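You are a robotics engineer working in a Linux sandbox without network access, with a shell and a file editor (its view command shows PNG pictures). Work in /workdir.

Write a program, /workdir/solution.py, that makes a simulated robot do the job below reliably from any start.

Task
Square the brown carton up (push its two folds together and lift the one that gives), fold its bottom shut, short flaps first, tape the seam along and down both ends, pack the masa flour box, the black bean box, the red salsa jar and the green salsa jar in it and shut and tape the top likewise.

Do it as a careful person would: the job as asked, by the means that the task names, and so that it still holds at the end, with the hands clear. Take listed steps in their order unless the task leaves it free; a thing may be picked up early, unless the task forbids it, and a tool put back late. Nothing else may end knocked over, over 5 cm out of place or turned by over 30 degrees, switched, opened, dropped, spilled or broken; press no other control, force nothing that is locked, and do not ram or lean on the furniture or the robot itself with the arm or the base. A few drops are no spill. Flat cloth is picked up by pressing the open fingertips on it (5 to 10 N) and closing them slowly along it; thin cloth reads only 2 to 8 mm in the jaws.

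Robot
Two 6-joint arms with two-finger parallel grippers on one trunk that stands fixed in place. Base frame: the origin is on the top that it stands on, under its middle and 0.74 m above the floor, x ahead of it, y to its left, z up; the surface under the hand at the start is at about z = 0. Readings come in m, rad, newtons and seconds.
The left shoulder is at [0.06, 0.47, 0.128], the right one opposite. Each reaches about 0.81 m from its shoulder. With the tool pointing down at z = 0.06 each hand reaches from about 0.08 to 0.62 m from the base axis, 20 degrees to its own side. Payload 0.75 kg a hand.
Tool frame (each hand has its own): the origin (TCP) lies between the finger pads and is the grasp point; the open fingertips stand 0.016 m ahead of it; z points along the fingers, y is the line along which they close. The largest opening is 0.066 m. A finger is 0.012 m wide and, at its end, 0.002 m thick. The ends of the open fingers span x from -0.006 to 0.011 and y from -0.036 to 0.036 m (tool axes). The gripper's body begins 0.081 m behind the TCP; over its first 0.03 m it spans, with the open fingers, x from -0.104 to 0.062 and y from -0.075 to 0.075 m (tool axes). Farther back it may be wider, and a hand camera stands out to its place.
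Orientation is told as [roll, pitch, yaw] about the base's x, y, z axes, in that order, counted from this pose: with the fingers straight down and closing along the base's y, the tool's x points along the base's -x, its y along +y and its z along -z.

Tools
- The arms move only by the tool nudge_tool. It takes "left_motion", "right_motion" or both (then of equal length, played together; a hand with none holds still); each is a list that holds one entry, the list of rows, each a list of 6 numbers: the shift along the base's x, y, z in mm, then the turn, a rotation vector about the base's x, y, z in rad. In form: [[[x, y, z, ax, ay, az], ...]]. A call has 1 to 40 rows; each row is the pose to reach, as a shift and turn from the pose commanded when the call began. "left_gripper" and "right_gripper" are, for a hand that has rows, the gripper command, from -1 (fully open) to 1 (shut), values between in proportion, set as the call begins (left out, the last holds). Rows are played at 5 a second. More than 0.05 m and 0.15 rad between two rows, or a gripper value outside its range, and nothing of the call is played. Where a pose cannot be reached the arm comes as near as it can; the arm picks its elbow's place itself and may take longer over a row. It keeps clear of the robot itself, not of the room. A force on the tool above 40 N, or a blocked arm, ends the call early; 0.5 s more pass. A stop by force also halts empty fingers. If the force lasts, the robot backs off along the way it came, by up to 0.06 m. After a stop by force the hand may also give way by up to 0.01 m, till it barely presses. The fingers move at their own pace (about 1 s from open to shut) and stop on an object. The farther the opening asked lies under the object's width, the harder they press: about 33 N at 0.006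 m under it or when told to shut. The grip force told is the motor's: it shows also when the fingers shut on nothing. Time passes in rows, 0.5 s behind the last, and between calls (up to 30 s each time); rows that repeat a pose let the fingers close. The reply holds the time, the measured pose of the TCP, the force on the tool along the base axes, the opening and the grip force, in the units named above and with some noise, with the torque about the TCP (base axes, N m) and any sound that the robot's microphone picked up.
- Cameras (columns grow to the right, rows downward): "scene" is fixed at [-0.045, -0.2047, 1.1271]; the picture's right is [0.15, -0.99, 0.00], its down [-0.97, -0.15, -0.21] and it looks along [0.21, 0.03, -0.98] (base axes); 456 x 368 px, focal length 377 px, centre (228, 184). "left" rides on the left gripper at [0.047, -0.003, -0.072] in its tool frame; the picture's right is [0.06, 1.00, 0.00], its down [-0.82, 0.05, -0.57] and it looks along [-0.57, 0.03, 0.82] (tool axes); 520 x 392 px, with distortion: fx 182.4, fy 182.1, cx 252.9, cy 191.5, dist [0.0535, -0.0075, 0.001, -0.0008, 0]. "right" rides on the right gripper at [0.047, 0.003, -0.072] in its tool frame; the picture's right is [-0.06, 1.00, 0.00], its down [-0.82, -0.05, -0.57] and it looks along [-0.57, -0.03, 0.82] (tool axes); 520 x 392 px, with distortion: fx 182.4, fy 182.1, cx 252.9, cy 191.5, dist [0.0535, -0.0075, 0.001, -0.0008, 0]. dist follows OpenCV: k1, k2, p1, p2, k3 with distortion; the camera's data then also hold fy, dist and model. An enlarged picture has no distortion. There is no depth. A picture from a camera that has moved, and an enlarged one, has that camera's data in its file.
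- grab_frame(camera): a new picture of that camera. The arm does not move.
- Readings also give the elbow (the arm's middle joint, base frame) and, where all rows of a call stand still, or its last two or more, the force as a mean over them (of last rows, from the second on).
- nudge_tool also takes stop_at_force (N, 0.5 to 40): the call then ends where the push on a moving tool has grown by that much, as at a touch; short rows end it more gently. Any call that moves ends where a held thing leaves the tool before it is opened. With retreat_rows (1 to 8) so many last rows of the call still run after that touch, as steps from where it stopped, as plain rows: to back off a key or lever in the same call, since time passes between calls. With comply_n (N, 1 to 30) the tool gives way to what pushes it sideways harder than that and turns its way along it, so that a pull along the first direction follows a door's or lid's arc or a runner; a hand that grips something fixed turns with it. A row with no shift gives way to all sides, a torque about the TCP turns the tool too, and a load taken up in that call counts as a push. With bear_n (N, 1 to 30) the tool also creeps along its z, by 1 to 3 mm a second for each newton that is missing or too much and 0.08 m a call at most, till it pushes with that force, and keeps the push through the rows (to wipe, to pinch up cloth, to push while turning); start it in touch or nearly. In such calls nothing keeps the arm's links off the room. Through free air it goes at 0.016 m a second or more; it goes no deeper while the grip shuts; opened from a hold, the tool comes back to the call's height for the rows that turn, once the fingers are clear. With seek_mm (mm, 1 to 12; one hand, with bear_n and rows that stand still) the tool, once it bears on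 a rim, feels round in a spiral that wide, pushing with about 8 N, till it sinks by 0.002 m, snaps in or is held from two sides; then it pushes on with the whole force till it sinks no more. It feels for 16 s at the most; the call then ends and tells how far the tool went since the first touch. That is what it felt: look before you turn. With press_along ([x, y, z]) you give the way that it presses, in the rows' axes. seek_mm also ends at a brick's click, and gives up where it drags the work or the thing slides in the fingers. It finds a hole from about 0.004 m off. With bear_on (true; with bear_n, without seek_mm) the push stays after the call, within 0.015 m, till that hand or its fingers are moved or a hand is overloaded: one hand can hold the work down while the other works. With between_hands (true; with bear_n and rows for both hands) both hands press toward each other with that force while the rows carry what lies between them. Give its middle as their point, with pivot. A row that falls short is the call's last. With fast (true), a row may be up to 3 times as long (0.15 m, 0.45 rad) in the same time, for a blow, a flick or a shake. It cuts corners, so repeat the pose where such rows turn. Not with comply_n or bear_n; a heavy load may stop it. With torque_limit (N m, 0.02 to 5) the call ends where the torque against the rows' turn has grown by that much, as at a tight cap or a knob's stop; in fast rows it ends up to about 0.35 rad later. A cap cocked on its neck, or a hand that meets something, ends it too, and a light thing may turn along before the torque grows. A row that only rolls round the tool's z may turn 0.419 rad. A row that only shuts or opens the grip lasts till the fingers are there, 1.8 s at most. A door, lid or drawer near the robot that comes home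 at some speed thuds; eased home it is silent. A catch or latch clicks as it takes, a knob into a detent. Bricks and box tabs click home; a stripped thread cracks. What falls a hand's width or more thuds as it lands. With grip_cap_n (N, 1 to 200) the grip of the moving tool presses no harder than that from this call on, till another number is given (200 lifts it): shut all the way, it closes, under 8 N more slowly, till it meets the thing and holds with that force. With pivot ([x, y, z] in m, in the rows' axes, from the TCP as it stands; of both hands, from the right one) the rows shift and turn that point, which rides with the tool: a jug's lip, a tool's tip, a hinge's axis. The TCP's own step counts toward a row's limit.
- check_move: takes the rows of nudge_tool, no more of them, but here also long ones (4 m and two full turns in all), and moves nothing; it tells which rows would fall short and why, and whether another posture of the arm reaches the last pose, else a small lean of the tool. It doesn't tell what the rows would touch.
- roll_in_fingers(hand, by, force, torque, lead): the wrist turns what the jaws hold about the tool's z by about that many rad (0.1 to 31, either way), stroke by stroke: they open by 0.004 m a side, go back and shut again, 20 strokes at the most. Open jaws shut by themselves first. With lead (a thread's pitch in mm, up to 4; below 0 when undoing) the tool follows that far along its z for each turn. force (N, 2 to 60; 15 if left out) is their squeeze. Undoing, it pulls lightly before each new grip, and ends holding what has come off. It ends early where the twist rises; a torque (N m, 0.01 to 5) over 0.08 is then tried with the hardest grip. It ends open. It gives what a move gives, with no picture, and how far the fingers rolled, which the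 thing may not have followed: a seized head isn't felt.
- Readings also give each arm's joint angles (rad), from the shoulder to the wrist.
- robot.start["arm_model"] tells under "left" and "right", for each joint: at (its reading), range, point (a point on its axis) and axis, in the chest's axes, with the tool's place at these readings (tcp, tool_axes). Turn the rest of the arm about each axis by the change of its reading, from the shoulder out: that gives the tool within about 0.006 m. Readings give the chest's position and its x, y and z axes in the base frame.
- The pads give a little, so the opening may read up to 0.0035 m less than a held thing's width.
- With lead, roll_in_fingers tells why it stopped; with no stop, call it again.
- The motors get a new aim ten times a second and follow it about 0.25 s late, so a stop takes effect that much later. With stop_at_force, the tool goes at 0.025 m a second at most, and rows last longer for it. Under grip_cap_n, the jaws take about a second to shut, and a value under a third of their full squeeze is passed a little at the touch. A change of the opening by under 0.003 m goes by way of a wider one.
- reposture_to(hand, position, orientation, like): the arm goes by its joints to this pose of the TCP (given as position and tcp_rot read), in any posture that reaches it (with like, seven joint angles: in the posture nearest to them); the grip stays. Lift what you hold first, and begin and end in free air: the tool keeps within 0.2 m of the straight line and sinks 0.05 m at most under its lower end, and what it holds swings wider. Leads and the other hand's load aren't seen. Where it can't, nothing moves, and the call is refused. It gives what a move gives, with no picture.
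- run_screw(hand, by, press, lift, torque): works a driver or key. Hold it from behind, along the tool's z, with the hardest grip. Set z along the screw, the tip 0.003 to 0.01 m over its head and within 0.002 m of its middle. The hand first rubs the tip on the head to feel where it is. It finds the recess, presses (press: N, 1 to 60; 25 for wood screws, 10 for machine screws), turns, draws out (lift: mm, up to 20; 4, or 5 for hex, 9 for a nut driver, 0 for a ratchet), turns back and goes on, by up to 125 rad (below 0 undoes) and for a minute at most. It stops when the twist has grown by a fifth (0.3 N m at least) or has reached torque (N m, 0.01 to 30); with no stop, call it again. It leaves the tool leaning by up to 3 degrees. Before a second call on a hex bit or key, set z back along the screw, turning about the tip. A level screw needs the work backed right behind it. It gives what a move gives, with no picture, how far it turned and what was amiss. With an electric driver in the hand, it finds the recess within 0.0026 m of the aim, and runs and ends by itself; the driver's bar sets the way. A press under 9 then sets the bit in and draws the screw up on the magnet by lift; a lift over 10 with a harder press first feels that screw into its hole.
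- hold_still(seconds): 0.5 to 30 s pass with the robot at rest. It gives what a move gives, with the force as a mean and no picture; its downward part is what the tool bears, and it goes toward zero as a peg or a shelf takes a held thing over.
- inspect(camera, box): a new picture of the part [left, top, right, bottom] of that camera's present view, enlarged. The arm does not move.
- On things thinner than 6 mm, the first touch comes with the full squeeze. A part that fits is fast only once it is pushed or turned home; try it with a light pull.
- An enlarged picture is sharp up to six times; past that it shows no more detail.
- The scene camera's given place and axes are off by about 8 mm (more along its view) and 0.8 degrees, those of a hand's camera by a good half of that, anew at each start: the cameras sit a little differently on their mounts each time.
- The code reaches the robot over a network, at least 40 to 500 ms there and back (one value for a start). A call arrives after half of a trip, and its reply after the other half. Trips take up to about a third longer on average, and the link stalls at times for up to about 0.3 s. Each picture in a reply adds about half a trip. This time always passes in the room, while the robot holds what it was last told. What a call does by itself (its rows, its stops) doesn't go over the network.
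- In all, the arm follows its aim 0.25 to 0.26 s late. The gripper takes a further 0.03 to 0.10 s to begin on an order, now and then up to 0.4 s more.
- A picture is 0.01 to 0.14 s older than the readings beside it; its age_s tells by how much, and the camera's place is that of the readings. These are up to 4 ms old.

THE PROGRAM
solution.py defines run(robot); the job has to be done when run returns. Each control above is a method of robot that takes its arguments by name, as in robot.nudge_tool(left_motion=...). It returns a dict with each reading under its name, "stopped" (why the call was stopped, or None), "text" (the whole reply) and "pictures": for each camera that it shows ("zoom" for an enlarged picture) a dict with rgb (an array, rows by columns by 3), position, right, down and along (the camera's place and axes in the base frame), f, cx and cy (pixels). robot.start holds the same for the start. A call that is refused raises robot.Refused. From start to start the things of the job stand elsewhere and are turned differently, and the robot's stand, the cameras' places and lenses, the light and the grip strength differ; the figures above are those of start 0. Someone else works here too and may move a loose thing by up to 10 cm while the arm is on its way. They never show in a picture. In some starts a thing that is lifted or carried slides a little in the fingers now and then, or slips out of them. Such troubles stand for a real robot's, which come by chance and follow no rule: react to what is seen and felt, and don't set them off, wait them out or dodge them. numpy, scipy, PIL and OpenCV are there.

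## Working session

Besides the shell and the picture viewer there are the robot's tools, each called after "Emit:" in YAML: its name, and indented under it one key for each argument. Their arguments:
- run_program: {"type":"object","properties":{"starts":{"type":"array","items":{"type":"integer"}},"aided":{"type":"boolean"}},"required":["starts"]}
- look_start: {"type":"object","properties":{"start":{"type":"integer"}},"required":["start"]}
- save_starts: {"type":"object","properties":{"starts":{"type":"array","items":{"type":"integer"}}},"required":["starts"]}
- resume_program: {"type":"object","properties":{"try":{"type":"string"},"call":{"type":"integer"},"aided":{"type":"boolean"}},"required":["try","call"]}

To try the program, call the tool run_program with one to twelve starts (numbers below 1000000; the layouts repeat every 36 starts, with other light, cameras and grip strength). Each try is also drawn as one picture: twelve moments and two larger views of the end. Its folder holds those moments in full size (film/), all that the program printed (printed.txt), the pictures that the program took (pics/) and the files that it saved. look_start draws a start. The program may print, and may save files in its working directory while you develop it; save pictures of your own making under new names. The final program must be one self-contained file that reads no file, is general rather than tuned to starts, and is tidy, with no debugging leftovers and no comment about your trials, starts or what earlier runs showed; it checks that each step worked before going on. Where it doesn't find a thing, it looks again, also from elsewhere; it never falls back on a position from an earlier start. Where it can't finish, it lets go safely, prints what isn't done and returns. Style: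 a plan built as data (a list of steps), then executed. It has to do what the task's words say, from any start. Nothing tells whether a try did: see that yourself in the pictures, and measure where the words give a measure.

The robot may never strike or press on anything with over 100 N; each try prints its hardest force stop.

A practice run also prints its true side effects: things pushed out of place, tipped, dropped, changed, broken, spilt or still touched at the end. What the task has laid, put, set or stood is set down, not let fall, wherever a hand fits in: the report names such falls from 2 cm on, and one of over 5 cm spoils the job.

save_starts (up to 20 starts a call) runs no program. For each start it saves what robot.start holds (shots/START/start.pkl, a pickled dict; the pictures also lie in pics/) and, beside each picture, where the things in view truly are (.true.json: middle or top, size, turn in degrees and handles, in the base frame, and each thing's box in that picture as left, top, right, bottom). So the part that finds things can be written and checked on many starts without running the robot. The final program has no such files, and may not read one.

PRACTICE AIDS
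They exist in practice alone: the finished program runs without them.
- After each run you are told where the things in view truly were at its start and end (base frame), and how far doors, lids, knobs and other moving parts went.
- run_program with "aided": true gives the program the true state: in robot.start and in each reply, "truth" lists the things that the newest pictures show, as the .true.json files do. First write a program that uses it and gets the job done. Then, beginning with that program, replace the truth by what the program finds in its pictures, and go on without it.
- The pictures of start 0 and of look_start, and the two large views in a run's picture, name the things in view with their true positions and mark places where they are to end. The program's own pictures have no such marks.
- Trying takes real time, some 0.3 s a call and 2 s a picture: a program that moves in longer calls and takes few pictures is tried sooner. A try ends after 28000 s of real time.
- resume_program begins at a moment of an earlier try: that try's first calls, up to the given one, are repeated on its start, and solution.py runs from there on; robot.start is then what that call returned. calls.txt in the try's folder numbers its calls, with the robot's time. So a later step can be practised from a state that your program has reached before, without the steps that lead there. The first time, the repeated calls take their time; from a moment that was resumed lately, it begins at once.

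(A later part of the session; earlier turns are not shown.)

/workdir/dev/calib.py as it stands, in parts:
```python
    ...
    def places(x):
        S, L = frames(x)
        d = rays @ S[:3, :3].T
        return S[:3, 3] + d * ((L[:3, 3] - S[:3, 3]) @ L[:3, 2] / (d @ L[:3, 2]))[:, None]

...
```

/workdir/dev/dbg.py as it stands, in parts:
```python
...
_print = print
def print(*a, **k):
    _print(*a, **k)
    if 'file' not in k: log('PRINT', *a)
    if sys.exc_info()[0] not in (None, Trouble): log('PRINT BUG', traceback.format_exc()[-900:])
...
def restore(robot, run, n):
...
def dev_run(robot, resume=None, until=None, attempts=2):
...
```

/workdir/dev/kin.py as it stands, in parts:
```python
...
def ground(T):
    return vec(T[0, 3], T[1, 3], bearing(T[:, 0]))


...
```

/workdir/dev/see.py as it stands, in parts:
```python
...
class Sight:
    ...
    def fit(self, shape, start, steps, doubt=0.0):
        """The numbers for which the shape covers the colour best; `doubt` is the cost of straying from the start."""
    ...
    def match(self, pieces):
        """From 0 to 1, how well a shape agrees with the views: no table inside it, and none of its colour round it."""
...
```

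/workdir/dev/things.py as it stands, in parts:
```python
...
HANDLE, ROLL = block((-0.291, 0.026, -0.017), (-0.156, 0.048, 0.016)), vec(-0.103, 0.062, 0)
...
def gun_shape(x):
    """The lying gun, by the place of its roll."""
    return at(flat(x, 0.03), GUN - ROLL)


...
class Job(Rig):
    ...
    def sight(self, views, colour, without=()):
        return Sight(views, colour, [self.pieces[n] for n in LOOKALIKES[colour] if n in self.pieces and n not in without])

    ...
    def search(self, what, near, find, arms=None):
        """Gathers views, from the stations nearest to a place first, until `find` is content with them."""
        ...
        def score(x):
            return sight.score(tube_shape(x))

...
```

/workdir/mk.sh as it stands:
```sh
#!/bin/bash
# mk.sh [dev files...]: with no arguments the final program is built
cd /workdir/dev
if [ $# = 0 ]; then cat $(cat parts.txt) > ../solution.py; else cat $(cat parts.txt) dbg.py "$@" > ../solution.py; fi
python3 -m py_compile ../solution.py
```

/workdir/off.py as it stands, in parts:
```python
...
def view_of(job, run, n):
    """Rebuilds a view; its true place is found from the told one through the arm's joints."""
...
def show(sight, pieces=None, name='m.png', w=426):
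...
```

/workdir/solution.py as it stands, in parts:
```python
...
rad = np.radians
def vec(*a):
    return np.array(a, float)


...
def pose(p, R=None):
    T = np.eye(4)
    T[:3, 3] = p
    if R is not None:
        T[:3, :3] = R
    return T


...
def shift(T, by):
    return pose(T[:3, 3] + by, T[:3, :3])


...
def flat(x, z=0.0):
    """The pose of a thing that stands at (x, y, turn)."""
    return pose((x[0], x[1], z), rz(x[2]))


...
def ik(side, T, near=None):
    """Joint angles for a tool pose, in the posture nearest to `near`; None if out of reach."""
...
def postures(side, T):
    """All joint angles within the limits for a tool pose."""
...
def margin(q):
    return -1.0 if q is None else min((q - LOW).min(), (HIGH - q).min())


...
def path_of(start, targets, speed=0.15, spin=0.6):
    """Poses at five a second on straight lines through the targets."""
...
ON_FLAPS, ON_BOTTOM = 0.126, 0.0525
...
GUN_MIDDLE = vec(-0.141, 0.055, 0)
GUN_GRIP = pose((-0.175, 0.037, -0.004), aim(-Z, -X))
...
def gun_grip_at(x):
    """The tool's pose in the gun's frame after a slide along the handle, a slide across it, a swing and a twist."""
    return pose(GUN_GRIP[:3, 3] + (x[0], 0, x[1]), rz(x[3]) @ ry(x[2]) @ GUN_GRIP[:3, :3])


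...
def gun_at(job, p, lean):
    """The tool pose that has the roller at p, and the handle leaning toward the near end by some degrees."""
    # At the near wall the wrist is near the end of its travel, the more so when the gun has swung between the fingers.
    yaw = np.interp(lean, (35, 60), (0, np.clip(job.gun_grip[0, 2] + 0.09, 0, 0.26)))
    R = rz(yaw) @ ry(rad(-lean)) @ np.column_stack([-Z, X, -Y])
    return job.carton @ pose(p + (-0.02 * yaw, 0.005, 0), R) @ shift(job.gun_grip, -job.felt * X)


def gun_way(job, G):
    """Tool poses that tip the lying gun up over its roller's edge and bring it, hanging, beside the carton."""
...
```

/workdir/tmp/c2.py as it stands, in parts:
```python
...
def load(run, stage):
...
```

```bash
cd /workdir; cat dev/things.py
```

```text
# ---- The things ----

MASA, BEANS, RED_JAR, GREEN_JAR = 'masa flour box', 'black bean box', 'red salsa jar', 'green salsa jar'
JARS = (RED_JAR, GREEN_JAR)
GOODS = {MASA: ('yellow', vec(0.085, 0.045, 0.075)), BEANS: ('blue', vec(0.07, 0.04, 0.065)),
         RED_JAR: ('gold', vec(0.054, 0.054, 0.072)), GREEN_JAR: ('gold', vec(0.054, 0.054, 0.072))}
LOOKALIKES = {'card': ('leaflet', 'gun'), 'red or orange': ('leaflet',), 'yellow': JARS, 'gold': (MASA, *JARS), 'blue': ()}

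# The carton's frame lies amid its walls, with x along the seam. For each upper flap: the way it folds, how far its
# crease lies from the middle and above it, and its half width.
FLAPS = {'near': (X, 0.105, 0.047, 0.075), 'far': (-X, 0.105, 0.047, 0.075),
         'right': (Y, 0.075, 0.051, 0.105), 'left': (-Y, 0.075, 0.051, 0.105)}
USUAL_FLAPS = [(0, 0, 0, 0), (50, 50, 0, 0), (85, 85, 45, 0), (87, 87, 45, 45), (90, 90, 90, 90), (-16, -16, -42, -42), (45, 45, -42, -42)]
CARD, FLAP, TOP = 0.0035, 0.075, 0.054
ON_FLAPS, ON_BOTTOM = 0.126, 0.0525
BLANK = block((-0.126, -0.181, 0), (0.126, 0.181, 0.01))[None]

# The gun's frame lies amid its roller, with x away from the handle, y toward the roll, and z up when it lies.
HANDLE, ROLL = block((-0.291, 0.026, -0.017), (-0.156, 0.048, 0.016)), vec(-0.103, 0.062, 0)
GUN = np.array([np.resize(HANDLE, (32, 3)), disc(*ROLL[:2], 0.053, -0.024, 0.024)])
GUN_RED = np.array([np.resize(block((-0.243, 0.0267, -0.022), (-0.159, 0.0473, 0.011)), (32, 3)), disc(-0.096, 0.062, 0.037, 0.018, 0.0185)])
GUN_MIDDLE = vec(-0.141, 0.055, 0)
GUN_GRIP = pose((-0.175, 0.037, -0.004), aim(-Z, -X))
GUN_BALLS = np.array([(0, 0, 0.018, 0.014), (0, 0, -0.018, 0.014), (-0.04, 0.02, 0, 0.035)]
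                     + [(x, 0.037, 0, 0.02) for x in (-0.215, -0.245, -0.275)]
                     + [(*(ROLL + 0.026 * heading(a)), 0.032) for a in np.arange(6) * np.pi / 3])


def shape_of(name):
    """The shape of one of the goods at (x, y, turn); of a jar, only the lid."""
    size = GOODS[name][1]
    piece = disc(0, 0, 0.0258, size[2] - 0.01, size[2]) if name in JARS else block(size * (-0.5, -0.5, 0), size * (0.5, 0.5, 1))
    return lambda x: at(flat(x), piece[None])


def blank_shape(x):
    return at(flat(x), BLANK)


def gun_shape(x):
    """The lying gun, by the place of its roll."""
    return at(flat(x, 0.03), GUN - ROLL)


def gun_grip_at(x):
    """The tool's pose in the gun's frame after a slide along the handle, a slide across it, a swing and a twist."""
    return pose(GUN_GRIP[:3, 3] + (x[0], 0, x[1]), rz(x[3]) @ ry(x[2]) @ GUN_GRIP[:3, :3])


def tube_shape(x):
    """The carton as it lies on a long wall at (x, y, turn), with its short walls raised by an angle."""
    up = 2 * 0.075 * vec(0, -np.cos(x[3]), np.sin(x[3]))
    folds = np.array([0.105 * Y, 0.105 * Y + up, up - 0.105 * Y, -0.105 * Y]) + CARD * Z
    pieces = [[p + end * half * X + out * np.cross(unit(b - a), X) for p in (a, b) for end in (-1, 1) for out in (0, CARD)]
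              for a, b, half in zip(folds, np.roll(folds, -1, 0), (0.122, 0.126, 0.122, 0.126))]
    return at(flat(x), pieces)


def on_flap(name, angle, radius, out=0.0):
    """A point in the carton's frame, this far along a flap that is folded in by some degrees, and this far outside it."""
    d, half, height, _ = FLAPS[name]
    c, s = np.cos(rad(angle)), np.sin(rad(angle))
    return height * Z - half * d + radius * (c * Z + s * d) + out * (s * Z - c * d)


def carton_shape(x, level):
    """The standing carton at (x, y, turn) with its middle at this level; then its shear and its upper flaps' angles."""
    pieces = []
    for (name, (d, half, height, width)), angle in zip(FLAPS.items(), x[4:]):
        ends = [side * np.cross(Z, d) for side in (-1, 1)]
        pieces.append([end * (width + CARD) + z * Z - (half + out) * d for end in ends for z in (-level, height) for out in (0, CARD)])
        pieces.append([end * width + on_flap(name, angle, r, out) for end in ends for r in (0, FLAP) for out in (0, CARD)])
    if level == ON_BOTTOM:
        pieces.append(block((-0.105, -0.075, -level), (0.105, 0.075, -0.045)))
    return at(flat(x, level), np.array(pieces) @ np.array([[1, 0, 0], [x[3], 1, 0], [0, 0, 1]]))


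SPOT = vec(0.228, 0.015, rad(23))
REST = {'left': vec(-0.55, -0.55, 1.95, 0, 1.55, 0), 'right': vec(0.35, -0.75, 2.1, 0, 1.6, 0)}
# Lookouts for a search: the hand, the place that it looks at, and how far back from there its camera stands.
STATIONS = (('right', vec(0.15, -0.03, 0), 0.25), ('left', vec(0.15, 0, 0), 0.25), ('left', vec(0.3, 0.05, 0), 0.25),
            ('right', vec(0.3, -0.1, 0), 0.25), ('right', vec(0.36, -0.38, 0), 0.13), ('right', vec(0.33, -0.3, 0), 0.17),
            ('left', vec(0.46, 0.47, 0), 0.2), ('left', vec(0.4, 0.3, 0), 0.2))


class Job(Rig):
    """The robot together with what it knows of the things on the table."""

    def __init__(self, robot):
        super().__init__(robot)
        self.places, self.pieces, self.packed = {}, {}, []
        self.blank = self.tube = self.carton = self.flaps = None
        self.gun_home = self.gun_grip = self.gun_seen = self.felt = None
        self.pressed = self.gun_dropped = False

    def note(self, name, place, pieces, box, size):
        self.places[name], self.pieces[name], self.boxes[name] = place, pieces, (box, vec(*size))

    def forget(self, *names):
        for name in names:
            self.pieces.pop(name, None)
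            self.boxes.pop(name, None)

    def sight(self, views, colour, without=()):
        return Sight(views, colour, [self.pieces[n] for n in LOOKALIKES[colour] if n in self.pieces and n not in without])

    def rest(self):
        for arm in sorted(self.arms.values(), key=lambda arm: -arm.T[2, 3]):
            self.travel(arm, REST[arm.side])

    def watch(self, arm, target, back=0.25):
        """Takes a free hand to where its camera looks down on a place from the arm's own side."""
        for turn in (0, -0.3, 0.3, -0.6, 0.6):
            eye = vec(*target[:2], 0.35) + back * heading(bearing(SHOULDER[arm.side] - target) + turn)
            R = sighting(target - eye, 0, 0.4)
            q = ik(arm.side, pose(eye - R @ self.mounts[arm.side][:3, 3], R))
            if margin(q) > 0.1 and self.space(arm).gaps(q).min() > 0.02:
                return self.travel(arm, q, gap=OPEN)

    def search(self, what, near, find, arms=None):
        """Gathers views, from the stations nearest to a place first, until `find` is content with them."""
        sides = [arm.side for arm in arms or self.arms.values()]
        for side in sides:
            self.travel(self.arms[side], REST[side])
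        region = corners((0.22, -0.1, 0.03), vec(0.26, 0.45, 0.03))
        views = [self.look('scene', np.vstack([region, corners(near, 0.1)]))]
        for side, p, back in sorted((s for s in STATIONS if s[0] in sides), key=lambda station: np.linalg.norm(station[1] - near)):
            self.watch(self.arms[side], p, back)
            views.append(self.look(side, corners(p, vec(0.3, 0.3, 0))))
            self.travel(self.arms[side], REST[side])
            if find(views):
                return
        raise Trouble('%s could not be found' % what)

    # The goods

    def note_good(self, name, x):
        size = GOODS[name][1]
        box = (0, 0, size[2] / 2 - 0.022, 0.027) if name in JARS else (*size / 2, 0)
        self.note(name, flat(x), shape_of(name)(x), flat(x, size[2] / 2), box)

    def in_carton(self, x):
        return bool(self.packed) and (abs(at(inv(self.carton), (x[0], x[1], 0))[:2]) < (0.105, 0.075)).all()

    def find_goods(self, views):
        """Finds all goods that are not packed yet; False if one is missing."""
        for names in ((BEANS,), (MASA,), JARS):
            names = [name for name in names if name not in self.packed]
            if not names:
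                continue
            (colour, size), shape = GOODS[names[0]], shape_of(names[0])
            sight, found = self.sight(views, colour, JARS), []
            for x in sight.search(shape, size[2], size[0], [0] if names[0] in JARS else np.arange(6) * np.pi / 6):
                if sight.match(shape(x)) > 0.6 and not self.in_carton(x) and all(np.hypot(*(x - y)[:2]) > 0.04 for y in found):
                    found.append(x)
            if len(found) < len(names):
                return False
            reds = Sight(views, 'red')
            found = sorted(found[:len(names)], key=lambda x: -sum(
                (m.clip(0) * view.outline(disc(x[0], x[1], 0.027, 0, 0.06)[None])).sum() for view, m in zip(views, reds.maps)))
            for name, x in zip(names, found):
                self.note_good(name, x)
        return True

    def survey_goods(self, near):
        self.search('one of the goods', near, lambda views: len(views) > 2 and self.find_goods(views))

    def recount_goods(self):
        """Looks for the goods anew if one of them has been lost."""
        for name in GOODS:
            if name not in self.pieces:
                self.survey_goods(self.places[name][:3, 3])

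    def see_good(self, arm, name):
        """Measures one of the goods from the hand above it; False if it is not where it was."""
        (colour, size), shape, place = GOODS[name], shape_of(name), self.places[name]
        view = self.look(arm.side, corners(at(place, size[2] * Z), vec(0.07, 0.07, 0)))
        for views in ([view], [view, None]):
            sight = self.sight([v or self.look('scene', corners(place[:3, 3], 0.1)) for v in views], colour, [name])
            x = sight.fit(shape, ground(place), (0.008, 0.008, 0.15))
            if sight.match(shape(x)) > 0.8 and apart(flat(x), place)[0] < 0.03:
                self.note_good(name, x)
                return True
        return False

    def see_packed(self, name, foot):
        """Looks from the left hand whether one of the goods stands in the carton with its foot about here."""
        (colour, size), top = GOODS[name], foot + GOODS[name][1][2] * Z

        def shape(x):
            return shape_of(name)(x).clip((-9, -9, size[2] - 0.003)) + foot[2] * Z

        sight = self.sight([self.look('left', corners(top, vec(0.07, 0.07, 0)))], colour, [name])
        x = sight.fit(shape, (*foot[:2], ground(self.carton)[2]), (0.005, 0.005, 0.1), 0.05)
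        if sight.match(shape(x)) < 0.3 or np.hypot(*(x - foot)[:2]) > 0.025:
            return False
        self.packed.append(name)
        self.pieces[name] = shape(x)
        return True

    # The gun

    def note_gun(self, G):
        self.note('gun', G, at(G, GUN), G @ pose((-0.073, 0.052, 0)), (0.086, 0.064, 0.029, 0))
        self.boxes['handle'] = (G @ pose(HANDLE.mean(0)), vec(*np.ptp(HANDLE, axis=0) / 2, 0))

    def find_gun(self, views):
        sight = self.sight(views, 'red or orange')
        for x in sight.search(gun_shape, 0.054, 0.09, np.arange(18) * np.pi / 9):
            if sight.match(gun_shape(x)) > 0.6 and sight.match(gun_shape(x)[:1]) > 0.4:
                self.note_gun(flat(x, 0.03) @ pose(-ROLL))
                return True
        return False

    def see_gun(self):
        """Measures the lying gun from the right hand above it; False if it is not about where it was."""
        around = self.pieces['gun'].reshape(-1, 3)
        sight = self.sight([self.look('right', around + 0.04 * np.sign(around - around.mean(0)))], 'red or orange')
        x = sight.fit(gun_shape, ground(self.places['gun'] @ pose(ROLL)), (0.01, 0.01, 0.08))
        if min(sight.match(gun_shape(x)), sight.match(gun_shape(x)[:1])) < 0.65:
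            return False
        self.note_gun(flat(x, 0.03) @ pose(-ROLL))
        return True

    def see_gun_grip(self):
        """Measures how the gun has slid and swung between the right fingers."""
        arm = self.right
        view = self.look('right', at(arm.T, corners((0, 0, 0.02), 0.2)))
        sight = Sight([view], 'red')
        sight.maps[0] += sight.maps[0].clip(0) - view.evidence('red or orange').clip(0)

        def shape(x):
            return at(arm.T @ inv(gun_grip_at(x)), GUN_RED + vec(x[4], 0)[:, None, None] * Y)

        fits = (sight.fit(shape, self.gun_seen + (0, 0, swing, 0, 0), (0.004, 0.003, 0.05, 0.02, 0.001)) for swing in (0, -0.15, 0.15))
        x = next((x for x in fits if sight.match(shape(x)) > 0.8), None)
        if x is None:
            raise Trouble('the tape gun does not sit well in the hand')
        # A slide along the handle shows faintly, so only a long one is believed.
        if abs(x[0] + 0.003 - self.gun_seen[0]) < 0.009:
            x[0] = self.gun_seen[0]
        self.gun_seen, self.gun_grip = x, gun_grip_at(x)
        arm.load = np.c_[at(inv(self.gun_grip), GUN_BALLS[:, :3]), GUN_BALLS[:, 3]]

    # The carton

    def carton_views(self, pieces, watchers, border=0.045):
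        """Views of the carton from the scene camera and both hands, of which these go to watch it first."""
        points = pieces.reshape(-1, 3)
        middle = (points.min(0) + points.max(0)) / 2
        for arm in sorted(watchers, key=lambda arm: -arm.T[2, 3]):
            self.watch(arm, middle)
        around = points + border * np.sign(points - middle)
        return [self.look(name, around) for name in ('scene', *(arm.side for arm in watchers))]

    def still_there(self, arm, name):
        """Looks whether the carton is where it was last seen."""
        pieces = self.pieces[name]
        around = corners(pieces.mean((0, 1)), 0.25)
        return self.sight([self.look(camera, around) for camera in ('scene', arm.side)], 'card').match(pieces) > 0.7

    def find_blank(self, views):
        sight = self.sight(views, 'card')
        for x in sight.search(blank_shape, 0.01, 0.2, np.arange(-4, 4) * np.pi / 8)[:1]:
            if sight.match(blank_shape(x)) > 0.75:
                self.blank = vec(x[0], x[1], wrap(2 * x[2]) / 2)
                self.note('carton', flat(self.blank), blank_shape(x), flat(x), (0.126, 0.181, 0.011, 0))
                return True
        return False

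    def note_tube(self, x):
        self.tube = vec(*x)
        lean = 0.075 * np.cos(x[3])
        self.note('carton', flat(x), tube_shape(x), flat(x) @ pose((0, -lean, 0)), (0.126, 0.108 + abs(lean), 0.007 + 0.15 * np.sin(x[3]), 0))

    def find_tube(self, views):
        """Measures the lying carton, however far it is open, within a hand's breadth of where it was."""
        sight = self.sight(views, 'card')

        def score(x):
            return sight.score(tube_shape(x))

        starts = [vec(*self.tube[:3] + (dx, dy, 0), angle) for dx in (-0.06, 0, 0.06)
                  for dy in np.linspace(-0.09, 0.09, 7) for angle in np.linspace(0.03, 1.63, 9)]
        x = max((sight.fit(tube_shape, x, (0.015, 0.015, 0.1, 0.15)) for x in sorted(starts, key=score)[-3:]), key=score)
        if sight.match(tube_shape(x)) < 0.85:
            return False
        self.note_tube(x)
        return True

    def note_carton(self, place, flaps):
        """The standing carton's frame, and its upper flaps' angles in the order of FLAPS."""
        self.carton, self.flaps = place, dict(zip(FLAPS, flaps))
        pieces = carton_shape((*ground(place), 0, *flaps), place[2, 3])
        own = at(inv(place), pieces.reshape(-1, 3))
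        self.note('carton', place, pieces, place @ pose((own.max(0) + own.min(0)) / 2), (*np.ptp(own, axis=0) / 2, 0))

    def see_carton(self, watchers=None):
        """Measures the standing carton and its upper flaps, beginning with what is expected of them."""
        level, start = self.carton[2, 3], vec(*ground(self.carton), 0, *self.flaps.values())

        def shape(x):
            return carton_shape(np.minimum(x, 93), level)

        def as_expected(y):
            return shape((*y, *start[3:]))

        for wide in (False, True):
            views = self.carton_views(self.pieces['carton'], self.arms.values() if watchers is None else watchers, 0.16 if wide else 0.045)
            sight = self.sight(views, 'card')
            places = sight.search(as_expected, level + TOP, 0.15, start[2] + np.arange(-3, 3) * np.pi / 6) if wide else []
            place = max(places + [sight.fit(as_expected, start[:3], (0.015, 0.015, 0.09))], key=lambda y: sight.score(as_expected(y)))
            usual = max(USUAL_FLAPS, key=lambda flaps: sight.score(shape((*place, 0, *flaps))))
            fits = [sight.fit(shape, (*place, 0, *flaps), (0.005, 0.005, 0.03, 0.04, 15, 15, 15, 15), vec(0, 0, 0, 1, 1, 1, 1, 1) * 0.3)
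                    for flaps in [start[4:]] + [usual] * bool(abs(usual - start[4:]).max() > 15)]
            x = max(fits, key=lambda x: sight.score(shape(x)))
            if sight.match(shape(x)) > 0.8:
                return self.note_carton(flat(x, level), np.minimum(x[4:], 93))
        raise Trouble('the carton does not stand as it should')
```

```bash
cd /workdir; grep -h "see_gun_grip" runs/089_start*/log.txt | sed 's/.*grip \[/[/; s/TRUE.*//' | awk 'NR%12==1' | head -24 | tr '\n' ';' ; cat > tmp/a.py <<'E'
import sys; sys.path.insert(0,'/workdir')
from solution import *
np.set_printoptions(precision=3, suppress=True, linewidth=200)
class J: pass
job=J(); job.felt=0
print()
for level in (ON_FLAPS, ON_BOTTOM):
  for yaw in (20,26):
    job.carton=flat((0.225,0.015,rad(yaw)),level)
    for sw in (-0.25,0,0.25):
        job.gun_grip=gun_grip_at(vec(0,0,sw,0))
        for p,lean in ((vec(0.02,-0.15,0.15-level),0),(vec(0.06,-0.13,0.085),0),(vec(0.091,-0.03,0.085),4),(vec(0.091,0,0.08),4)):
            T=gun_at(job,p,lean); q=ik('right',T)
            if level==ON_FLAPS and yaw==26: print(level,yaw,sw,p,T[:3,3],q,round(margin(q),2))
E
python3 tmp/a.py; ls runs/093_start27/pics | grep png | tail -40 | tr '\n' ' '
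```

```text
[-175.0, 37.0, -5.4] alpha 91.0 twist -0.4 ;[-175.0, 37.0, -4.3] alpha 86.1 twist 0.4 ;[-175.0, 37.0, 7.9] alpha 99.2 twist 1.4 ;[-175.0, 37.0, -8.2] alpha 91.0 twist 0.6 ;[-175.0, 37.0, -7.4] alpha 89.6 twist 0.1 ;[-175.0, 37.0, -8.5] alpha 91.4 twist 0.3 ;[-175.0, 37.0, -5.2] alpha 86.7 twist -0.7 ;[-175.0, 37.0, -6.4] alpha 90.9 twist 0.1 ;[-175.0, 37.0, -4.3] alpha 83.8 twist -0.1 ;[-175.0, 37.0, -6.1] alpha 90.5 twist 0.9 ;[-175.0, 37.0, -4.3] alpha 82.0 twist 0.2 ;[-175.0, 37.0, -5.7] alpha 84.8 twist -0.3 ;[-175.0, 37.0, -4.9] alpha 88.8 twist 0.6 ;[-175.0, 37.0, -8.2] alpha 88.3 twist -0.1 ;[-175.0, 37.0, -8.2] alpha 93.9 twist 0.3 ;[-175.0, 37.0, -6.5] alpha 94.3 twist 0.7 ;[-175.0, 37.0, -6.9] alpha 90.0 twist -0.3 ;[-175.0, 37.0, -4.1] alpha 90.3 twist -0.9 ;[-175.0, 37.0, -5.1] alpha 85.6 twist -0.8 ;[-175.0, 37.0, -5.6] alpha 87.2 twist 0.1 ;[-175.0, 37.0, -6.6] alpha 87.6 twist -0.0 ;[-175.0, 37.0, -6.0] alpha 89.9 twist 1.4 ;
0.126 26 -0.25 [ 0.02  -0.15   0.024] [ 0.338 -0.087  0.325] [0.523 0.21  1.476 1.329 1.476 1.476] 0.72
0.126 26 -0.25 [ 0.06  -0.13   0.085] [ 0.365 -0.051  0.386] [0.56  0.372 1.032 1.306 1.51  1.759] 0.69
0.126 26 -0.25 [ 0.091 -0.03   0.085] [0.338 0.047 0.388] [0.759 0.554 0.727 1.231 1.345 1.868] 0.43
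0.126 26 -0.25 [0.091 0.    0.08 ] [0.325 0.074 0.383] [0.815 0.609 0.648 1.204 1.302 1.91 ] 0.35
0.126 26 0 [ 0.02  -0.15   0.024] [ 0.338 -0.087  0.325] [ 0.508  0.241  1.6   -1.556 -1.518 -1.842] 0.31
0.126 26 0 [ 0.06  -0.13   0.085] [ 0.365 -0.051  0.386] [ 0.547  0.354  1.226 -1.57  -1.478 -1.58 ] 0.35
0.126 26 0 [ 0.091 -0.03   0.085] [0.338 0.047 0.388] [0.745 0.512 0.967 1.543 1.281 1.598] 0.67
0.126 26 0 [0.091 0.    0.08 ] [0.325 0.074 0.383] [0.802 0.554 0.911 1.533 1.225 1.613] 0.61
0.126 26 0.25 [ 0.02  -0.15   0.024] [ 0.338 -0.087  0.325] [ 0.523  0.297  1.692 -1.314 -1.61  -1.993] 0.22
0.126 26 0.25 [ 0.06  -0.13   0.085] [ 0.365 -0.051  0.386] [ 0.56   0.372  1.364 -1.306 -1.51  -1.757] 0.32
0.126 26 0.25 [ 0.091 -0.03   0.085] [0.338 0.047 0.388] [ 0.755  0.53   1.1   -1.296 -1.312 -1.774] 0.52
0.126 26 0.25 [0.091 0.    0.08 ] [0.325 0.074 0.383] [ 0.811  0.573  1.045 -1.292 -1.255 -1.777] 0.58
245_zoom.png 246_zoom.png 247_zoom.png 264_zoom.png 265_zoom.png 266_zoom.png 270_zoom.png 271_zoom.png 272_zoom.png 279_zoom.png 281_zoom.png 282_zoom.png 295_zoom.png 296_zoom.png 297_zoom.png 318_zoom.png 319_zoom.png 320_zoom.png 324_zoom.png 325_zoom.png 335_zoom.png 336_zoom.png 337_zoom.png 342_zoom.png 343_zoom.png 353_zoom.png 354_zoom.png 355_zoom.png 361_zoom.png 362_zoom.png 372_zoom.png 373_zoom.png 374_zoom.png 378_zoom.png 379_zoom.png 389_zoom.png 390_zoom.png 391_zoom.png 395_zoom.png 396_zoom.png 
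```

```bash
cd /workdir; grep -n "def gun_truth" -A6 dev/dbg.py; grep -h "SEE see_gun " runs/089_start*/log.txt | awk 'NR%9==1' | cut -c1-120;  cat > tmp/a.py <<'E'
import sys; sys.path.insert(0,'/workdir')
from solution import *
np.set_printoptions(precision=2, suppress=True, linewidth=200)
class J: pass
job=J(); job.felt=0; job.gun_grip=GUN_GRIP
job.carton=flat((0.225,0.015,rad(27)),ON_FLAPS)
for turn in (-90,):
    G=flat((0.318,-0.442,rad(turn)),0.03)@pose(-GUN_MIDDLE)
    poses=[shift(G@GUN_GRIP,0.08*Z),*gun_way(job,G)]
    path=[poses[0]]+path_of(poses[0],poses[1:])
    for q in postures('right',poses[0]):
        print()
        for T in path[::2]:
            q=ik('right',T,q); print(T[:3,3],q,round(margin(q),2))
E
python3 tmp/a.py
```

```text
117:def gun_truth():
118-    g = TRUTH['red tape gun']; c = np.array(g['centre']); R = rz(np.radians(g['yaw']))
119-    return pose(vec(c[0], c[1], 0.03) + R @ vec(0.141, -0.055, 0), R)
120-def carton_truth():
121-    g = lambda k: np.array(TRUTH[k]['centre'])
122-    u = g('left wall') - g('right wall')
123-    return vec(*((g('left wall') + g('right wall')) / 2), np.degrees(wrap(2 * bearing(u)) / 2))
[232 432s] SEE see_gun True [0.93, 0.87] cpu 0.1 [0.241, -0.524, -1.536] err at grip [-0.5, 0.2, 0.0] -0.0
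[378 680s] SEE see_gun True [0.92, 0.88] cpu 0.1 [0.253, -0.552, -1.428] err at grip [6.5, -0.2, 0.0] 0.2
[372 695s] SEE see_gun True [0.93, 0.89] cpu 0.1 [0.286, -0.566, -1.456] err at grip [2.7, -3.0, 0.0] -0.4
[361 624s] SEE see_gun True [0.93, 0.89] cpu 0.1 [0.225, -0.533, -1.492] err at grip [-3.3, 5.5, 0.0] -0.5
[394 811s] SEE see_gun True [0.93, 0.89] cpu 0.1 [0.268, -0.593, -1.468] err at grip [-3.3, -5.9, 0.0] 0.9
[457 989s] SEE see_gun True [0.93, 0.88] cpu 0.1 [0.238, -0.654, -1.432] err at grip [4.3, -2.8, 0.0] -1.1
[587 1161s] SEE see_gun True [0.93, 0.89] cpu 0.1 [0.228, -0.539, -1.496] err at grip [-0.3, 3.9, 0.0] 0.3
[686 1485s] SEE see_gun True [0.93, 0.89] cpu 0.1 [0.24, -0.648, -1.427] err at grip [1.5, -0.4, 0.0] -0.8

[ 0.3  -0.41  0.11] [ 0.25 -0.27  2.28  0.    1.13  1.82] 0.82
[ 0.3  -0.41  0.05] [ 0.25 -0.17  2.39  0.    0.92  1.82] 0.72
[ 0.3  -0.41  0.04] [ 0.17 -0.15  2.42  0.11  0.86  1.66] 0.69
[ 0.3  -0.42  0.08] [-0.01 -0.23  2.38  0.31  1.01  1.39] 0.72
[ 0.3  -0.44  0.1 ] [-0.21 -0.25  2.33  0.46  1.19  1.15] 0.77
[ 0.3  -0.46  0.13] [-0.4  -0.21  2.27  0.57  1.39  0.98] 0.81
[ 0.3  -0.48  0.15] [-0.56 -0.14  2.19  0.64  1.58  0.85] 0.62
[ 0.3  -0.51  0.17] [-0.7  -0.04  2.09  0.69  1.77  0.76] 0.43
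[ 0.3 -0.5  0.2] [-0.7  -0.01  2.06  0.76  1.87  0.78] 0.33
[ 0.31 -0.46  0.22] [-0.57 -0.07  2.09  0.86  1.88  0.87] 0.32
[ 0.31 -0.41  0.24] [-0.43 -0.11  2.09  0.96  1.87  0.97] 0.33
[ 0.31 -0.36  0.25] [-0.25 -0.12  2.09  1.08  1.82  1.06] 0.38
[ 0.32 -0.3   0.27] [-0.07 -0.1   2.06  1.2   1.75  1.13] 0.45
[ 0.32 -0.25  0.28] [ 0.1  -0.04  2.    1.31  1.68  1.19] 0.52
[ 0.33 -0.19  0.3 ] [0.26 0.03 1.89 1.41 1.62 1.23] 0.58
[ 0.33 -0.14  0.31] [0.39 0.14 1.75 1.5  1.57 1.26] 0.63
[ 0.34 -0.08  0.32] [0.51 0.26 1.57 1.58 1.53 1.31] 0.67
```

```bash
cd /workdir; cat > dev/x1.py <<'E'


def run(robot):
    job = dev_run(robot, until=2, attempts=2)
    _print(ground(job.places['gun']), [np.round(a.offset, 3) for a in job.arms.values()])
E
./mk.sh x1.py
```

```text
(no output)
```

Emit:
run_program:
  starts: [27]
  aided: true

```text
start 27: the program ran to its end; ended at 103 s after 59 calls; force stops 0; side effects: none; picture: runs/094_start27/film.png
truly, at the start (base frame, m): masa flour box middle [0.372, -0.17, 0.038], turned -147.0 degrees; black bean box middle [0.18, -0.087, 0.033], turned -16.0 degrees; red salsa jar middle [0.283, 0.004, 0.036], turned 133.0 degrees; green salsa jar middle [0.169, 0.0, 0.036], turned 157.0 degrees; red tape gun middle [0.315, -0.443, 0.029], turned -86.0 degrees; carton leaflet middle [0.531, -0.3, 0.133], turned -90.0 degrees; brown carton back top flap middle [0.186, -0.395, 0.011], turned to 0.0 degrees (shut 90.0, open 0.0); brown carton back wall middle [0.097, -0.395, 0.011], turned to 178.0 degrees (shut 90.0, open 0.0); brown carton front top flap middle [0.186, -0.245, 0.002], turned to 0.0 degrees (shut 90.0, open 0.0); brown carton left top flap middle [0.182, -0.215, 0.008], turned to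 0.0 degrees (shut 90.0, open 0.0); brown carton back bottom flap middle [0.008, -0.395, 0.011], turned to 0.0 degrees (shut 90.0, open 0.0); brown carton left wall middle [0.097, -0.215, 0.008], turned to 2.0 degrees (shut 90.0, open 0.0)
truly, at the end (base frame, m): brown carton middle [0.097, -0.245, 0.002], turned -90.0 degrees; masa flour box middle [0.372, -0.17, 0.038], turned -147.0 degrees; black bean box middle [0.18, -0.087, 0.033], turned -16.0 degrees; red salsa jar middle [0.283, 0.004, 0.036], turned 133.0 degrees; green salsa jar middle [0.169, 0.0, 0.036], turned 157.0 degrees; brown carton back top flap middle [0.186, -0.395, 0.011], turned to 0.0 degrees (shut 90.0, open 0.0); red tape gun middle [0.315, -0.443, 0.029], turned -86.0 degrees; brown carton back wall middle [0.097, -0.395, 0.011], turned to 178.0 degrees (shut 90.0, open 0.0); brown carton front top flap middle [0.186, -0.245, 0.002], turned to 0.0 degrees (shut 90.0, open 0.0); brown carton left top flap middle [0.182, -0.215, 0.008], turned to 0.0 degrees (shut 90.0, open 0.0); brown carton back bottom flap middle [0.008, -0.395, 0.011], turned to 0.0 degrees (shut 90.0, open 0.0); brown carton left wall middle [0.097, -0.215, 0.008], turned to 2.0 degrees (shut 90.0, open 0.0); carton leaflet middle [0.531, -0.3, 0.133], turned -90.0 degrees; brown carton front bottom flap middle [0.008, -0.245, 0.002], turned to 0.0 degrees (shut 90.0, open 0.0); brown carton left bottom flap middle [0.012, -0.215, 0.008], turned to 0.0 degrees (shut 90.0, open 0.0)
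truly, parts that move: brown carton back top flap turns from 90 (shut) to 0 (open) degrees: 0 at the start, 0 to 0 on the way, 0 at the end; brown carton back wall turns from 90 (shut) to 0 (open) degrees: 178 at the start, 178 to 178 on the way, 178 at the end; brown carton front top flap turns from 90 (shut) to 0 (open) degrees: 0 at the start, 0 to 0 on the way, 0 at the end; brown carton left top flap turns from 90 (shut) to 0 (open) degrees: 0 at the start, 0 to 0 on the way, 0 at the end; brown carton back bottom flap turns from 90 (shut) to 0 (open) degrees: 0 at the start, 0 to 0 on the way, 0 at the end; brown carton left wall turns from 90 (shut) to 0 (open) degrees: 2 at the start, 2 to 2 on the way, 2 at the end; brown carton front bottom flap turns from 90 (shut) to 0 (open) degrees: 0 at the start, 0 to 0 on the way, 0 at the end; brown carton left bottom flap turns from 90 (shut) to 0 (open) degrees: 0 at the start, 0 to 0 on the way, 0 at the end
ok 59 103.4
[ 0.4428 -0.4428  0.8748] [array([ 0.019,  0.001, -0.01 , -0.073, -0.025,  0.024]), array([ 0.003,  0.001, -0.004, -0.036,  0.   , -0.02 ])]
```

```bash
cd /workdir; grep -E "SEE|STAGE" runs/094_start27/log.txt | cut -c1-220; cat dev/see.py; cat off.py; ls runs/094_start27/pics | grep png | tail -9
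```

```text
[0 0s] STAGE 0 calibrate the arms and cameras cpu 1 squeeze 0.2
[40 63s] STAGE 1 find the things cpu 21 squeeze 0.1
[46 81s] SEE find_gun True [0.9, 0.49] cpu 0.3 [0.443, -0.443, 0.875] err at grip [143.2, -2.5, 0.0] 136.1
[53 92s] SEE find_goods True [0.9, 0.9, 0.99, 0.99, 0.98, 0.97, 0.99] cpu 0.5 masa  [0.376, -0.172, 0.552] err [3.7, -2.0] -1.4; black [0.184, -0.086, -0.308] err [4.0, 1.2] -1.7; red s [0.288, 0.0, 0.208] err [4.9, -3.6
[53 92s] SEE find_blank False [0.72] cpu 0.5 (TypeError)
[56 98s] SEE find_goods True [0.88, 0.88, 0.99, 0.99, 0.97, 0.99] cpu 0.6 masa  [0.376, -0.172, 0.554] err [3.8, -2.1] -1.2; black [0.184, -0.085, 2.852] err [4.0, 1.5] -0.6; red s [0.288, 0.0, 0.171] err [5.1, -3.6] 0.0
[56 98s] SEE find_blank False [0.73] cpu 0.6 (TypeError)
[59 103s] SEE find_goods True [0.86, 0.86, 0.99, 0.99, 0.96, 0.96, 0.99] cpu 0.8 masa  [0.376, -0.172, 0.555] err [3.8, -2.1] -1.2; black [0.184, -0.085, 2.846] err [4.0, 1.8] -0.9; red s [0.288, 0.001, 0.117] err [5.2, 
[59 103s] SEE find_blank True [0.96] cpu 0.6 [0.104, -0.324, 0.008] TRUE [0.097, -0.32, -0.0]


def ramp(x, middle, width):
    return np.clip((x - middle) / width + 0.5, 0, 1)


# Colours, told by the logarithms of red over green (u) and of green over blue (v), counted from the table's.
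COLOURS = {
    'card': lambda u, v: ramp(u + 0.5 * v, 0.145, 0.09) * ramp(u - 0.4 * v, 0.02, 0.04) * ramp(v - 0.4 * u, -0.02, 0.05),
    'yellow': lambda u, v: ramp(v, 0.36, 0.2) * ramp(0.5 * v - u, 0, 0.05) * ramp(u, -0.1, 0.06),
    'gold': lambda u, v: ramp(v, 0.22, 0.12) * ramp(0.5 * v - u, 0, 0.05) * ramp(u, -0.07, 0.06),
    'blue': lambda u, v: ramp(-u - v, 0.48, 0.2),
    'red': lambda u, v: ramp(u - v, 0.2, 0.15) * ramp(u, 0.3, 0.1),
    'red or orange': lambda u, v: ramp(u, 0.29, 0.08),
}


def tint(rgb):
    return -np.diff(np.log(rgb + np.float32(3)), axis=-1)


def table_tint(camera):
    """The table's colour, as this camera renders it."""
    grid = np.stack(np.meshgrid(np.arange(0, 0.6, 0.01), np.arange(-0.5, 0.7, 0.01), [0]), -1).reshape(-1, 3)
    px = camera.project(grid).round().astype(int)
    px = px[((px >= 0) & (px < camera.rgb.shape[1::-1])).all(1)]
    rgb = camera.rgb[px[:, 1], px[:, 0]]
    return np.median(tint(rgb[(rgb.min(1) > 70) & (rgb.max(1) < 235)]), 0)


class View(Camera):
    """A picture with its colours set against the table's."""

    def __init__(self, pic, table):
        super().__init__(pic)
        rgb = cv2.GaussianBlur(self.rgb.astype(np.float32), (0, 0), 0.8)
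        self.light, self.glare = rgb.max(2), ramp(rgb[..., 1], 244, 16)
        plain = tint(rgb[(rgb.min(2) > 50) & (self.light < 235)][::7])
        for reach in (0.06, 0.04):
            near = plain[np.linalg.norm(plain - table, axis=1) < reach]
            table = np.median(near, 0) if len(near) > 1500 else table
        self.tint = (tint(rgb) - table + self.glare[..., None] * vec(0.06, 0.12)).astype(np.float32)
        self.free = np.ones_like(self.light)

    def hide(self, points, radii):
        """Notes that the table cannot be seen behind these balls."""
        for px, r in zip(self.project(points), self.K[0, 0] * radii / at(inv(self.T), points)[:, 2]):
            cv2.circle(self.free, tuple(px.round().astype(int).tolist()), int(r), 0.0, -1)

    def evidence(self, colour):
        """1 where the colour is, -1 where the table shows, and little where something else may hide either."""
        share = COLOURS[colour](*self.tint.transpose(2, 0, 1)) * ramp(self.light, 22, 12)
        off = np.linalg.norm(self.tint, axis=2)
        table = np.maximum(ramp(-off, -0.2, 0.1) * ramp(self.light, 115, 40), ramp(-off, -0.09, 0.04) * ramp(self.light, 50, 20))
        found = share - (1 - share) * (0.12 + 0.88 * table * self.free * (1 - 0.7 * self.glare))
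        # A lid that mirrors the light is as white as the table.
        if colour == 'gold':
            found[(cv2.dilate(self.rgb.min(2), np.ones((7, 7))) > 215) & (found < 0)] = 0
        return found

    def outline(self, pieces):
        """1 inside the picture of some convex pieces, each given by its corners."""
        mask = np.zeros(self.rgb.shape[:2], np.float32)
        ahead = ((pieces - self.T[:3, 3]) @ self.T[:3, 2]).min(1) > 0.01
        for px in (self.project(pieces[ahead]).clip(-4000, 4000) * 16).round().astype(np.int32):
            cv2.fillConvexPoly(mask, cv2.convexHull(px), 1.0, cv2.LINE_8, 4)
        return mask


class Sight:
    """The evidence for one colour in several views, to which shapes are fitted. A shape turns numbers into convex pieces."""

    def __init__(self, views, colour, lookalikes=()):
        self.views, self.maps = views, [view.evidence(colour) for view in views]
        for view, m in zip(views, self.maps):
            for pieces in lookalikes:
                m[(cv2.dilate(view.outline(pieces), np.ones((7, 7))) > 0) & (m > -0.12)] = -0.05

    def score(self, pieces):
        return sum(float(m.ravel() @ view.outline(pieces).ravel()) for view, m in zip(self.views, self.maps))

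    def fit(self, shape, start, steps, doubt=0.0):
        """The numbers for which the shape covers the colour best; `doubt` is the cost of straying from the start."""
        start, steps = np.array(start, float), np.array(steps, float)
        x, edge = np.zeros(len(start)), np.sqrt(max(self.score(shape(start)), 400))
        for size in (1.0, -0.5, 0.2):
            simplex = x + size * np.eye(len(x) + 1, len(x), -1)
            x = minimize(lambda x: edge * np.sum(doubt * x * x) - self.score(shape(start + x * steps)), x, method='Nelder-Mead',
                         options=dict(initial_simplex=simplex, xatol=0.04, fatol=1e9, maxfev=50 * len(x), adaptive=True)).x
        return start + x * steps

    def search(self, shape, height, size, turns):
        """The likeliest places (x, y, turn) on the table for a shape whose top has this height and about this width."""
        grid = np.stack(np.meshgrid(np.arange(-0.06, 0.62, 0.005), np.arange(-0.62, 0.82, 0.005), [height]), -1)[:, :, 0]
        total = 0
        for view, m in zip(self.views, self.maps):
            px = view.project(grid).astype(np.float32)
            total = total + cv2.remap(m, px[..., 0], px[..., 1], cv2.INTER_NEAREST) * ((grid - view.T[:3, 3]) @ view.T[:3, 2] > 0.02)
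        total = cv2.GaussianBlur(total.astype(np.float32), (0, 0), size / 0.02)
        found = []
        for _ in range(4):
            p = grid[np.unravel_index(total.argmax(), total.shape)]
            total[np.linalg.norm(grid - p, axis=2) < 0.7 * size] = -9
            starts = sorted((vec(p[0], p[1], turn) for turn in turns), key=lambda x: -self.score(shape(x)))
            found += [self.fit(shape, x, (size / 5, size / 5, 0.2)) for x in starts[:2] if self.score(shape(x)) > 0]
        return sorted(found, key=lambda x: -self.score(shape(x)))

    def match(self, pieces):
        """From 0 to 1, how well a shape agrees with the views: no table inside it, and none of its colour round it."""
        good = bad = area = 0
        for view, m in zip(self.views, self.maps):
            inside = view.outline(pieces)
            width = int(0.12 * np.sqrt(inside.sum())) * 2 + 5
            rim = cv2.dilate(inside, np.ones((width, width))) - cv2.dilate(inside, np.ones((3, 3)))
            good += (m.clip(0) * inside).sum()
            bad += ((-m - 0.12).clip(0) * inside).sum() + (m.clip(0) * rim).sum()
            area = max(area, inside[m != 0].sum())
        return max(0.0, 1 - bad / (good + 1)) * min(1.0, good / (0.4 * area + 50))
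"""Offline: restore a checkpoint and rebuild views from a run's pictures."""
import os, glob, json, pickle
os.makedirs('/workdir/tmp/off', exist_ok=True); os.chdir('/workdir/tmp/off')
_src = ''.join(open('/workdir/dev/' + f).read() for f in open('/workdir/dev/parts.txt').read().split() + ['dbg.py'])
open('/workdir/tmp/off_src', 'w').write(_src)
exec(compile(_src, '/workdir/tmp/off_src', 'exec'))
signal.alarm(0); signal.setitimer(signal.ITIMER_PROF, 0); LOGF = __import__("sys").stdout; print = _print
def pic(run, n):
    f = glob.glob('/workdir/runs/%s*/pics/%03d_zoom.png' % (run, n))[0]
    d = json.load(open(f[:-3] + 'json')); d['rgb'] = cv2.imread(f)[..., ::-1].copy(); return d
def view_of(job, run, n):
    """Rebuilds a view; its true place is found from the told one through the arm's joints."""
    d = pic(run, n); told = Camera(d).told
    if told[2, 3] > 0.9:
        v = View(d, job.tints['scene']); v.T = job.scene.T; v.name = 'scene'; return v
    best = None
    for side in SIDES:
        a = job.arms[side]
        for q in postures(side, told @ inv(job.mounts[side])):
            c = length([q, REST[side]]) + 3 * np.linalg.norm(told[:3, 3] - SHOULDER[side]) + (0 if HINT.get(n, side) == side else 99)
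            if best is None or c < best[0]: best = (c, side, q)
    _, side, q = best; a = job.arms[side]
    v = View(d, job.tints[side]); v.T = fk(side, q + a.offset) @ job.mounts[side] @ a.lens; v.name = side; return v
HINT = {}
def show(sight, pieces=None, name='m.png', w=426):
    ims = []
    for v, m in zip(sight.views, sight.maps):
        im = v.rgb[..., ::-1].copy(); e = np.dstack([(m.clip(-1, 0) * -255), m.clip(0) * 255, m * 0]).astype(np.uint8)
        if pieces is not None:
            c = cv2.findContours(v.outline(pieces).astype(np.uint8), cv2.RETR_LIST, cv2.CHAIN_APPROX_NONE)[0]
            for x in (im, e): cv2.drawContours(x, c, -1, (0, 0, 255), 1)
        ims.append(np.vstack([cv2.resize(x, (w, int(w * 0.78)), interpolation=cv2.INTER_AREA) for x in (im, e)]))
    cv2.imwrite('/workdir/tmp/' + name, np.hstack(ims))
047_zoom.png
050_zoom.png
054_zoom.png
056_zoom.png
058_zoom.png
061_zoom.png
065_zoom.png
069_zoom.png
073_zoom.png
```

```bash
cd /workdir; grep -n "def restore" -A14 dev/dbg.py; cat > tmp/a.py <<'E'
exec(open('/workdir/off.py').read())
job=pickle.load(open('/workdir/runs/094_start27/ck40.pkl','rb'))
print(type(job), [type(j) for j in job] if isinstance(job,tuple) else '')
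E
python3 tmp/a.py; sed -n 40,47p runs/094_start27/calls.txt; ls runs/094_start27/pics | grep png | tail -12 | head -4
```

```text
62:def restore(robot, run, n):
63-    d = pickle.load(open(glob.glob('/workdir/runs/%s*/ck%d.pkl' % (run, n))[0], 'rb'))
64-    rig = Job.__new__(Job); rig.robot = robot; rig.arms = {}
65-    for s in SIDES:
66-        rig.arms[s] = Arm.__new__(Arm); rig.arms[s].__dict__.update(d['arms'][s])
67-    rig.left, rig.right = rig.arms['left'], rig.arms['right']
68-    rig.__dict__.update(inflate(d['rig'], rig)); COUNT[0] = d['n']
69-    TRUTH.update(d['truth'])
70-    for o, ks in [(rig, 'gun_seen felt gun_dropped')] + [(a, 'holds took') for a in rig.arms.values()]:
71-        for k in ks.split(): o.__dict__.setdefault(k, None)
72-    if rig.gun_home is None: rig.gun_home = rig.places.get('gun')
73-    return rig, d['stage']
74-
75-_play = Rig.play
76-def _checked(self, joints, gaps=None):
<class 'dict'> 
40 62.8 s inspect
41 76.8 s nudge_tool
42 77.9 s nudge_tool
43 78.1 s inspect
44 79.5 s nudge_tool
45 79.7 s inspect
46 81.2 s nudge_tool
47 81.7 s inspect
035_zoom.png
040_zoom.png
045_zoom.png
047_zoom.png
```

```bash
cd /workdir; cat > tmp/a.py <<'E'
exec(open('/workdir/off.py').read())
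job,_=restore(None,'094_start27',40)
views=[view_of(job,'094_start27',n) for n in (54,56)]
s=job.sight(views,'red or orange')
xs=s.search(gun_shape,0.054,0.09,np.arange(18)*np.pi/9)
for x in xs: print(x.round(3), round(s.score(gun_shape(x))), round(s.match(gun_shape(x)),2), round(s.match(gun_shape(x)[:1]),2))
G=flat((0.315,-0.443,rad(-86)),0.03)@pose(-GUN_MIDDLE)
x=s.fit(gun_shape,ground(G@pose(ROLL)),(0.01,0.01,0.08)); print('true',x.round(3), round(s.score(gun_shape(x))), round(s.match(gun_shape(x)),2), round(s.match(gun_shape(x)[:1]),2))
show(s,gun_shape(xs[0]),w=560)
E
python3 tmp/a.py
```

```text
[ 0.33  -0.482  0.872] 7733 0.89 0.49
[ 0.329 -0.482  0.876] 7730 0.89 0.49
[ 0.329 -0.482  0.878] 7730 0.89 0.48
[ 0.329 -0.482  0.881] 7729 0.89 0.49
[ 0.328 -0.483  2.93 ] 5714 0.78 0.0
[ 0.329 -0.483  2.931] 5711 0.78 0.0
[ 0.329 -0.483  2.944] 5709 0.78 0.0
true [ 0.329 -0.484 -1.493] 8576 0.92 0.73
```

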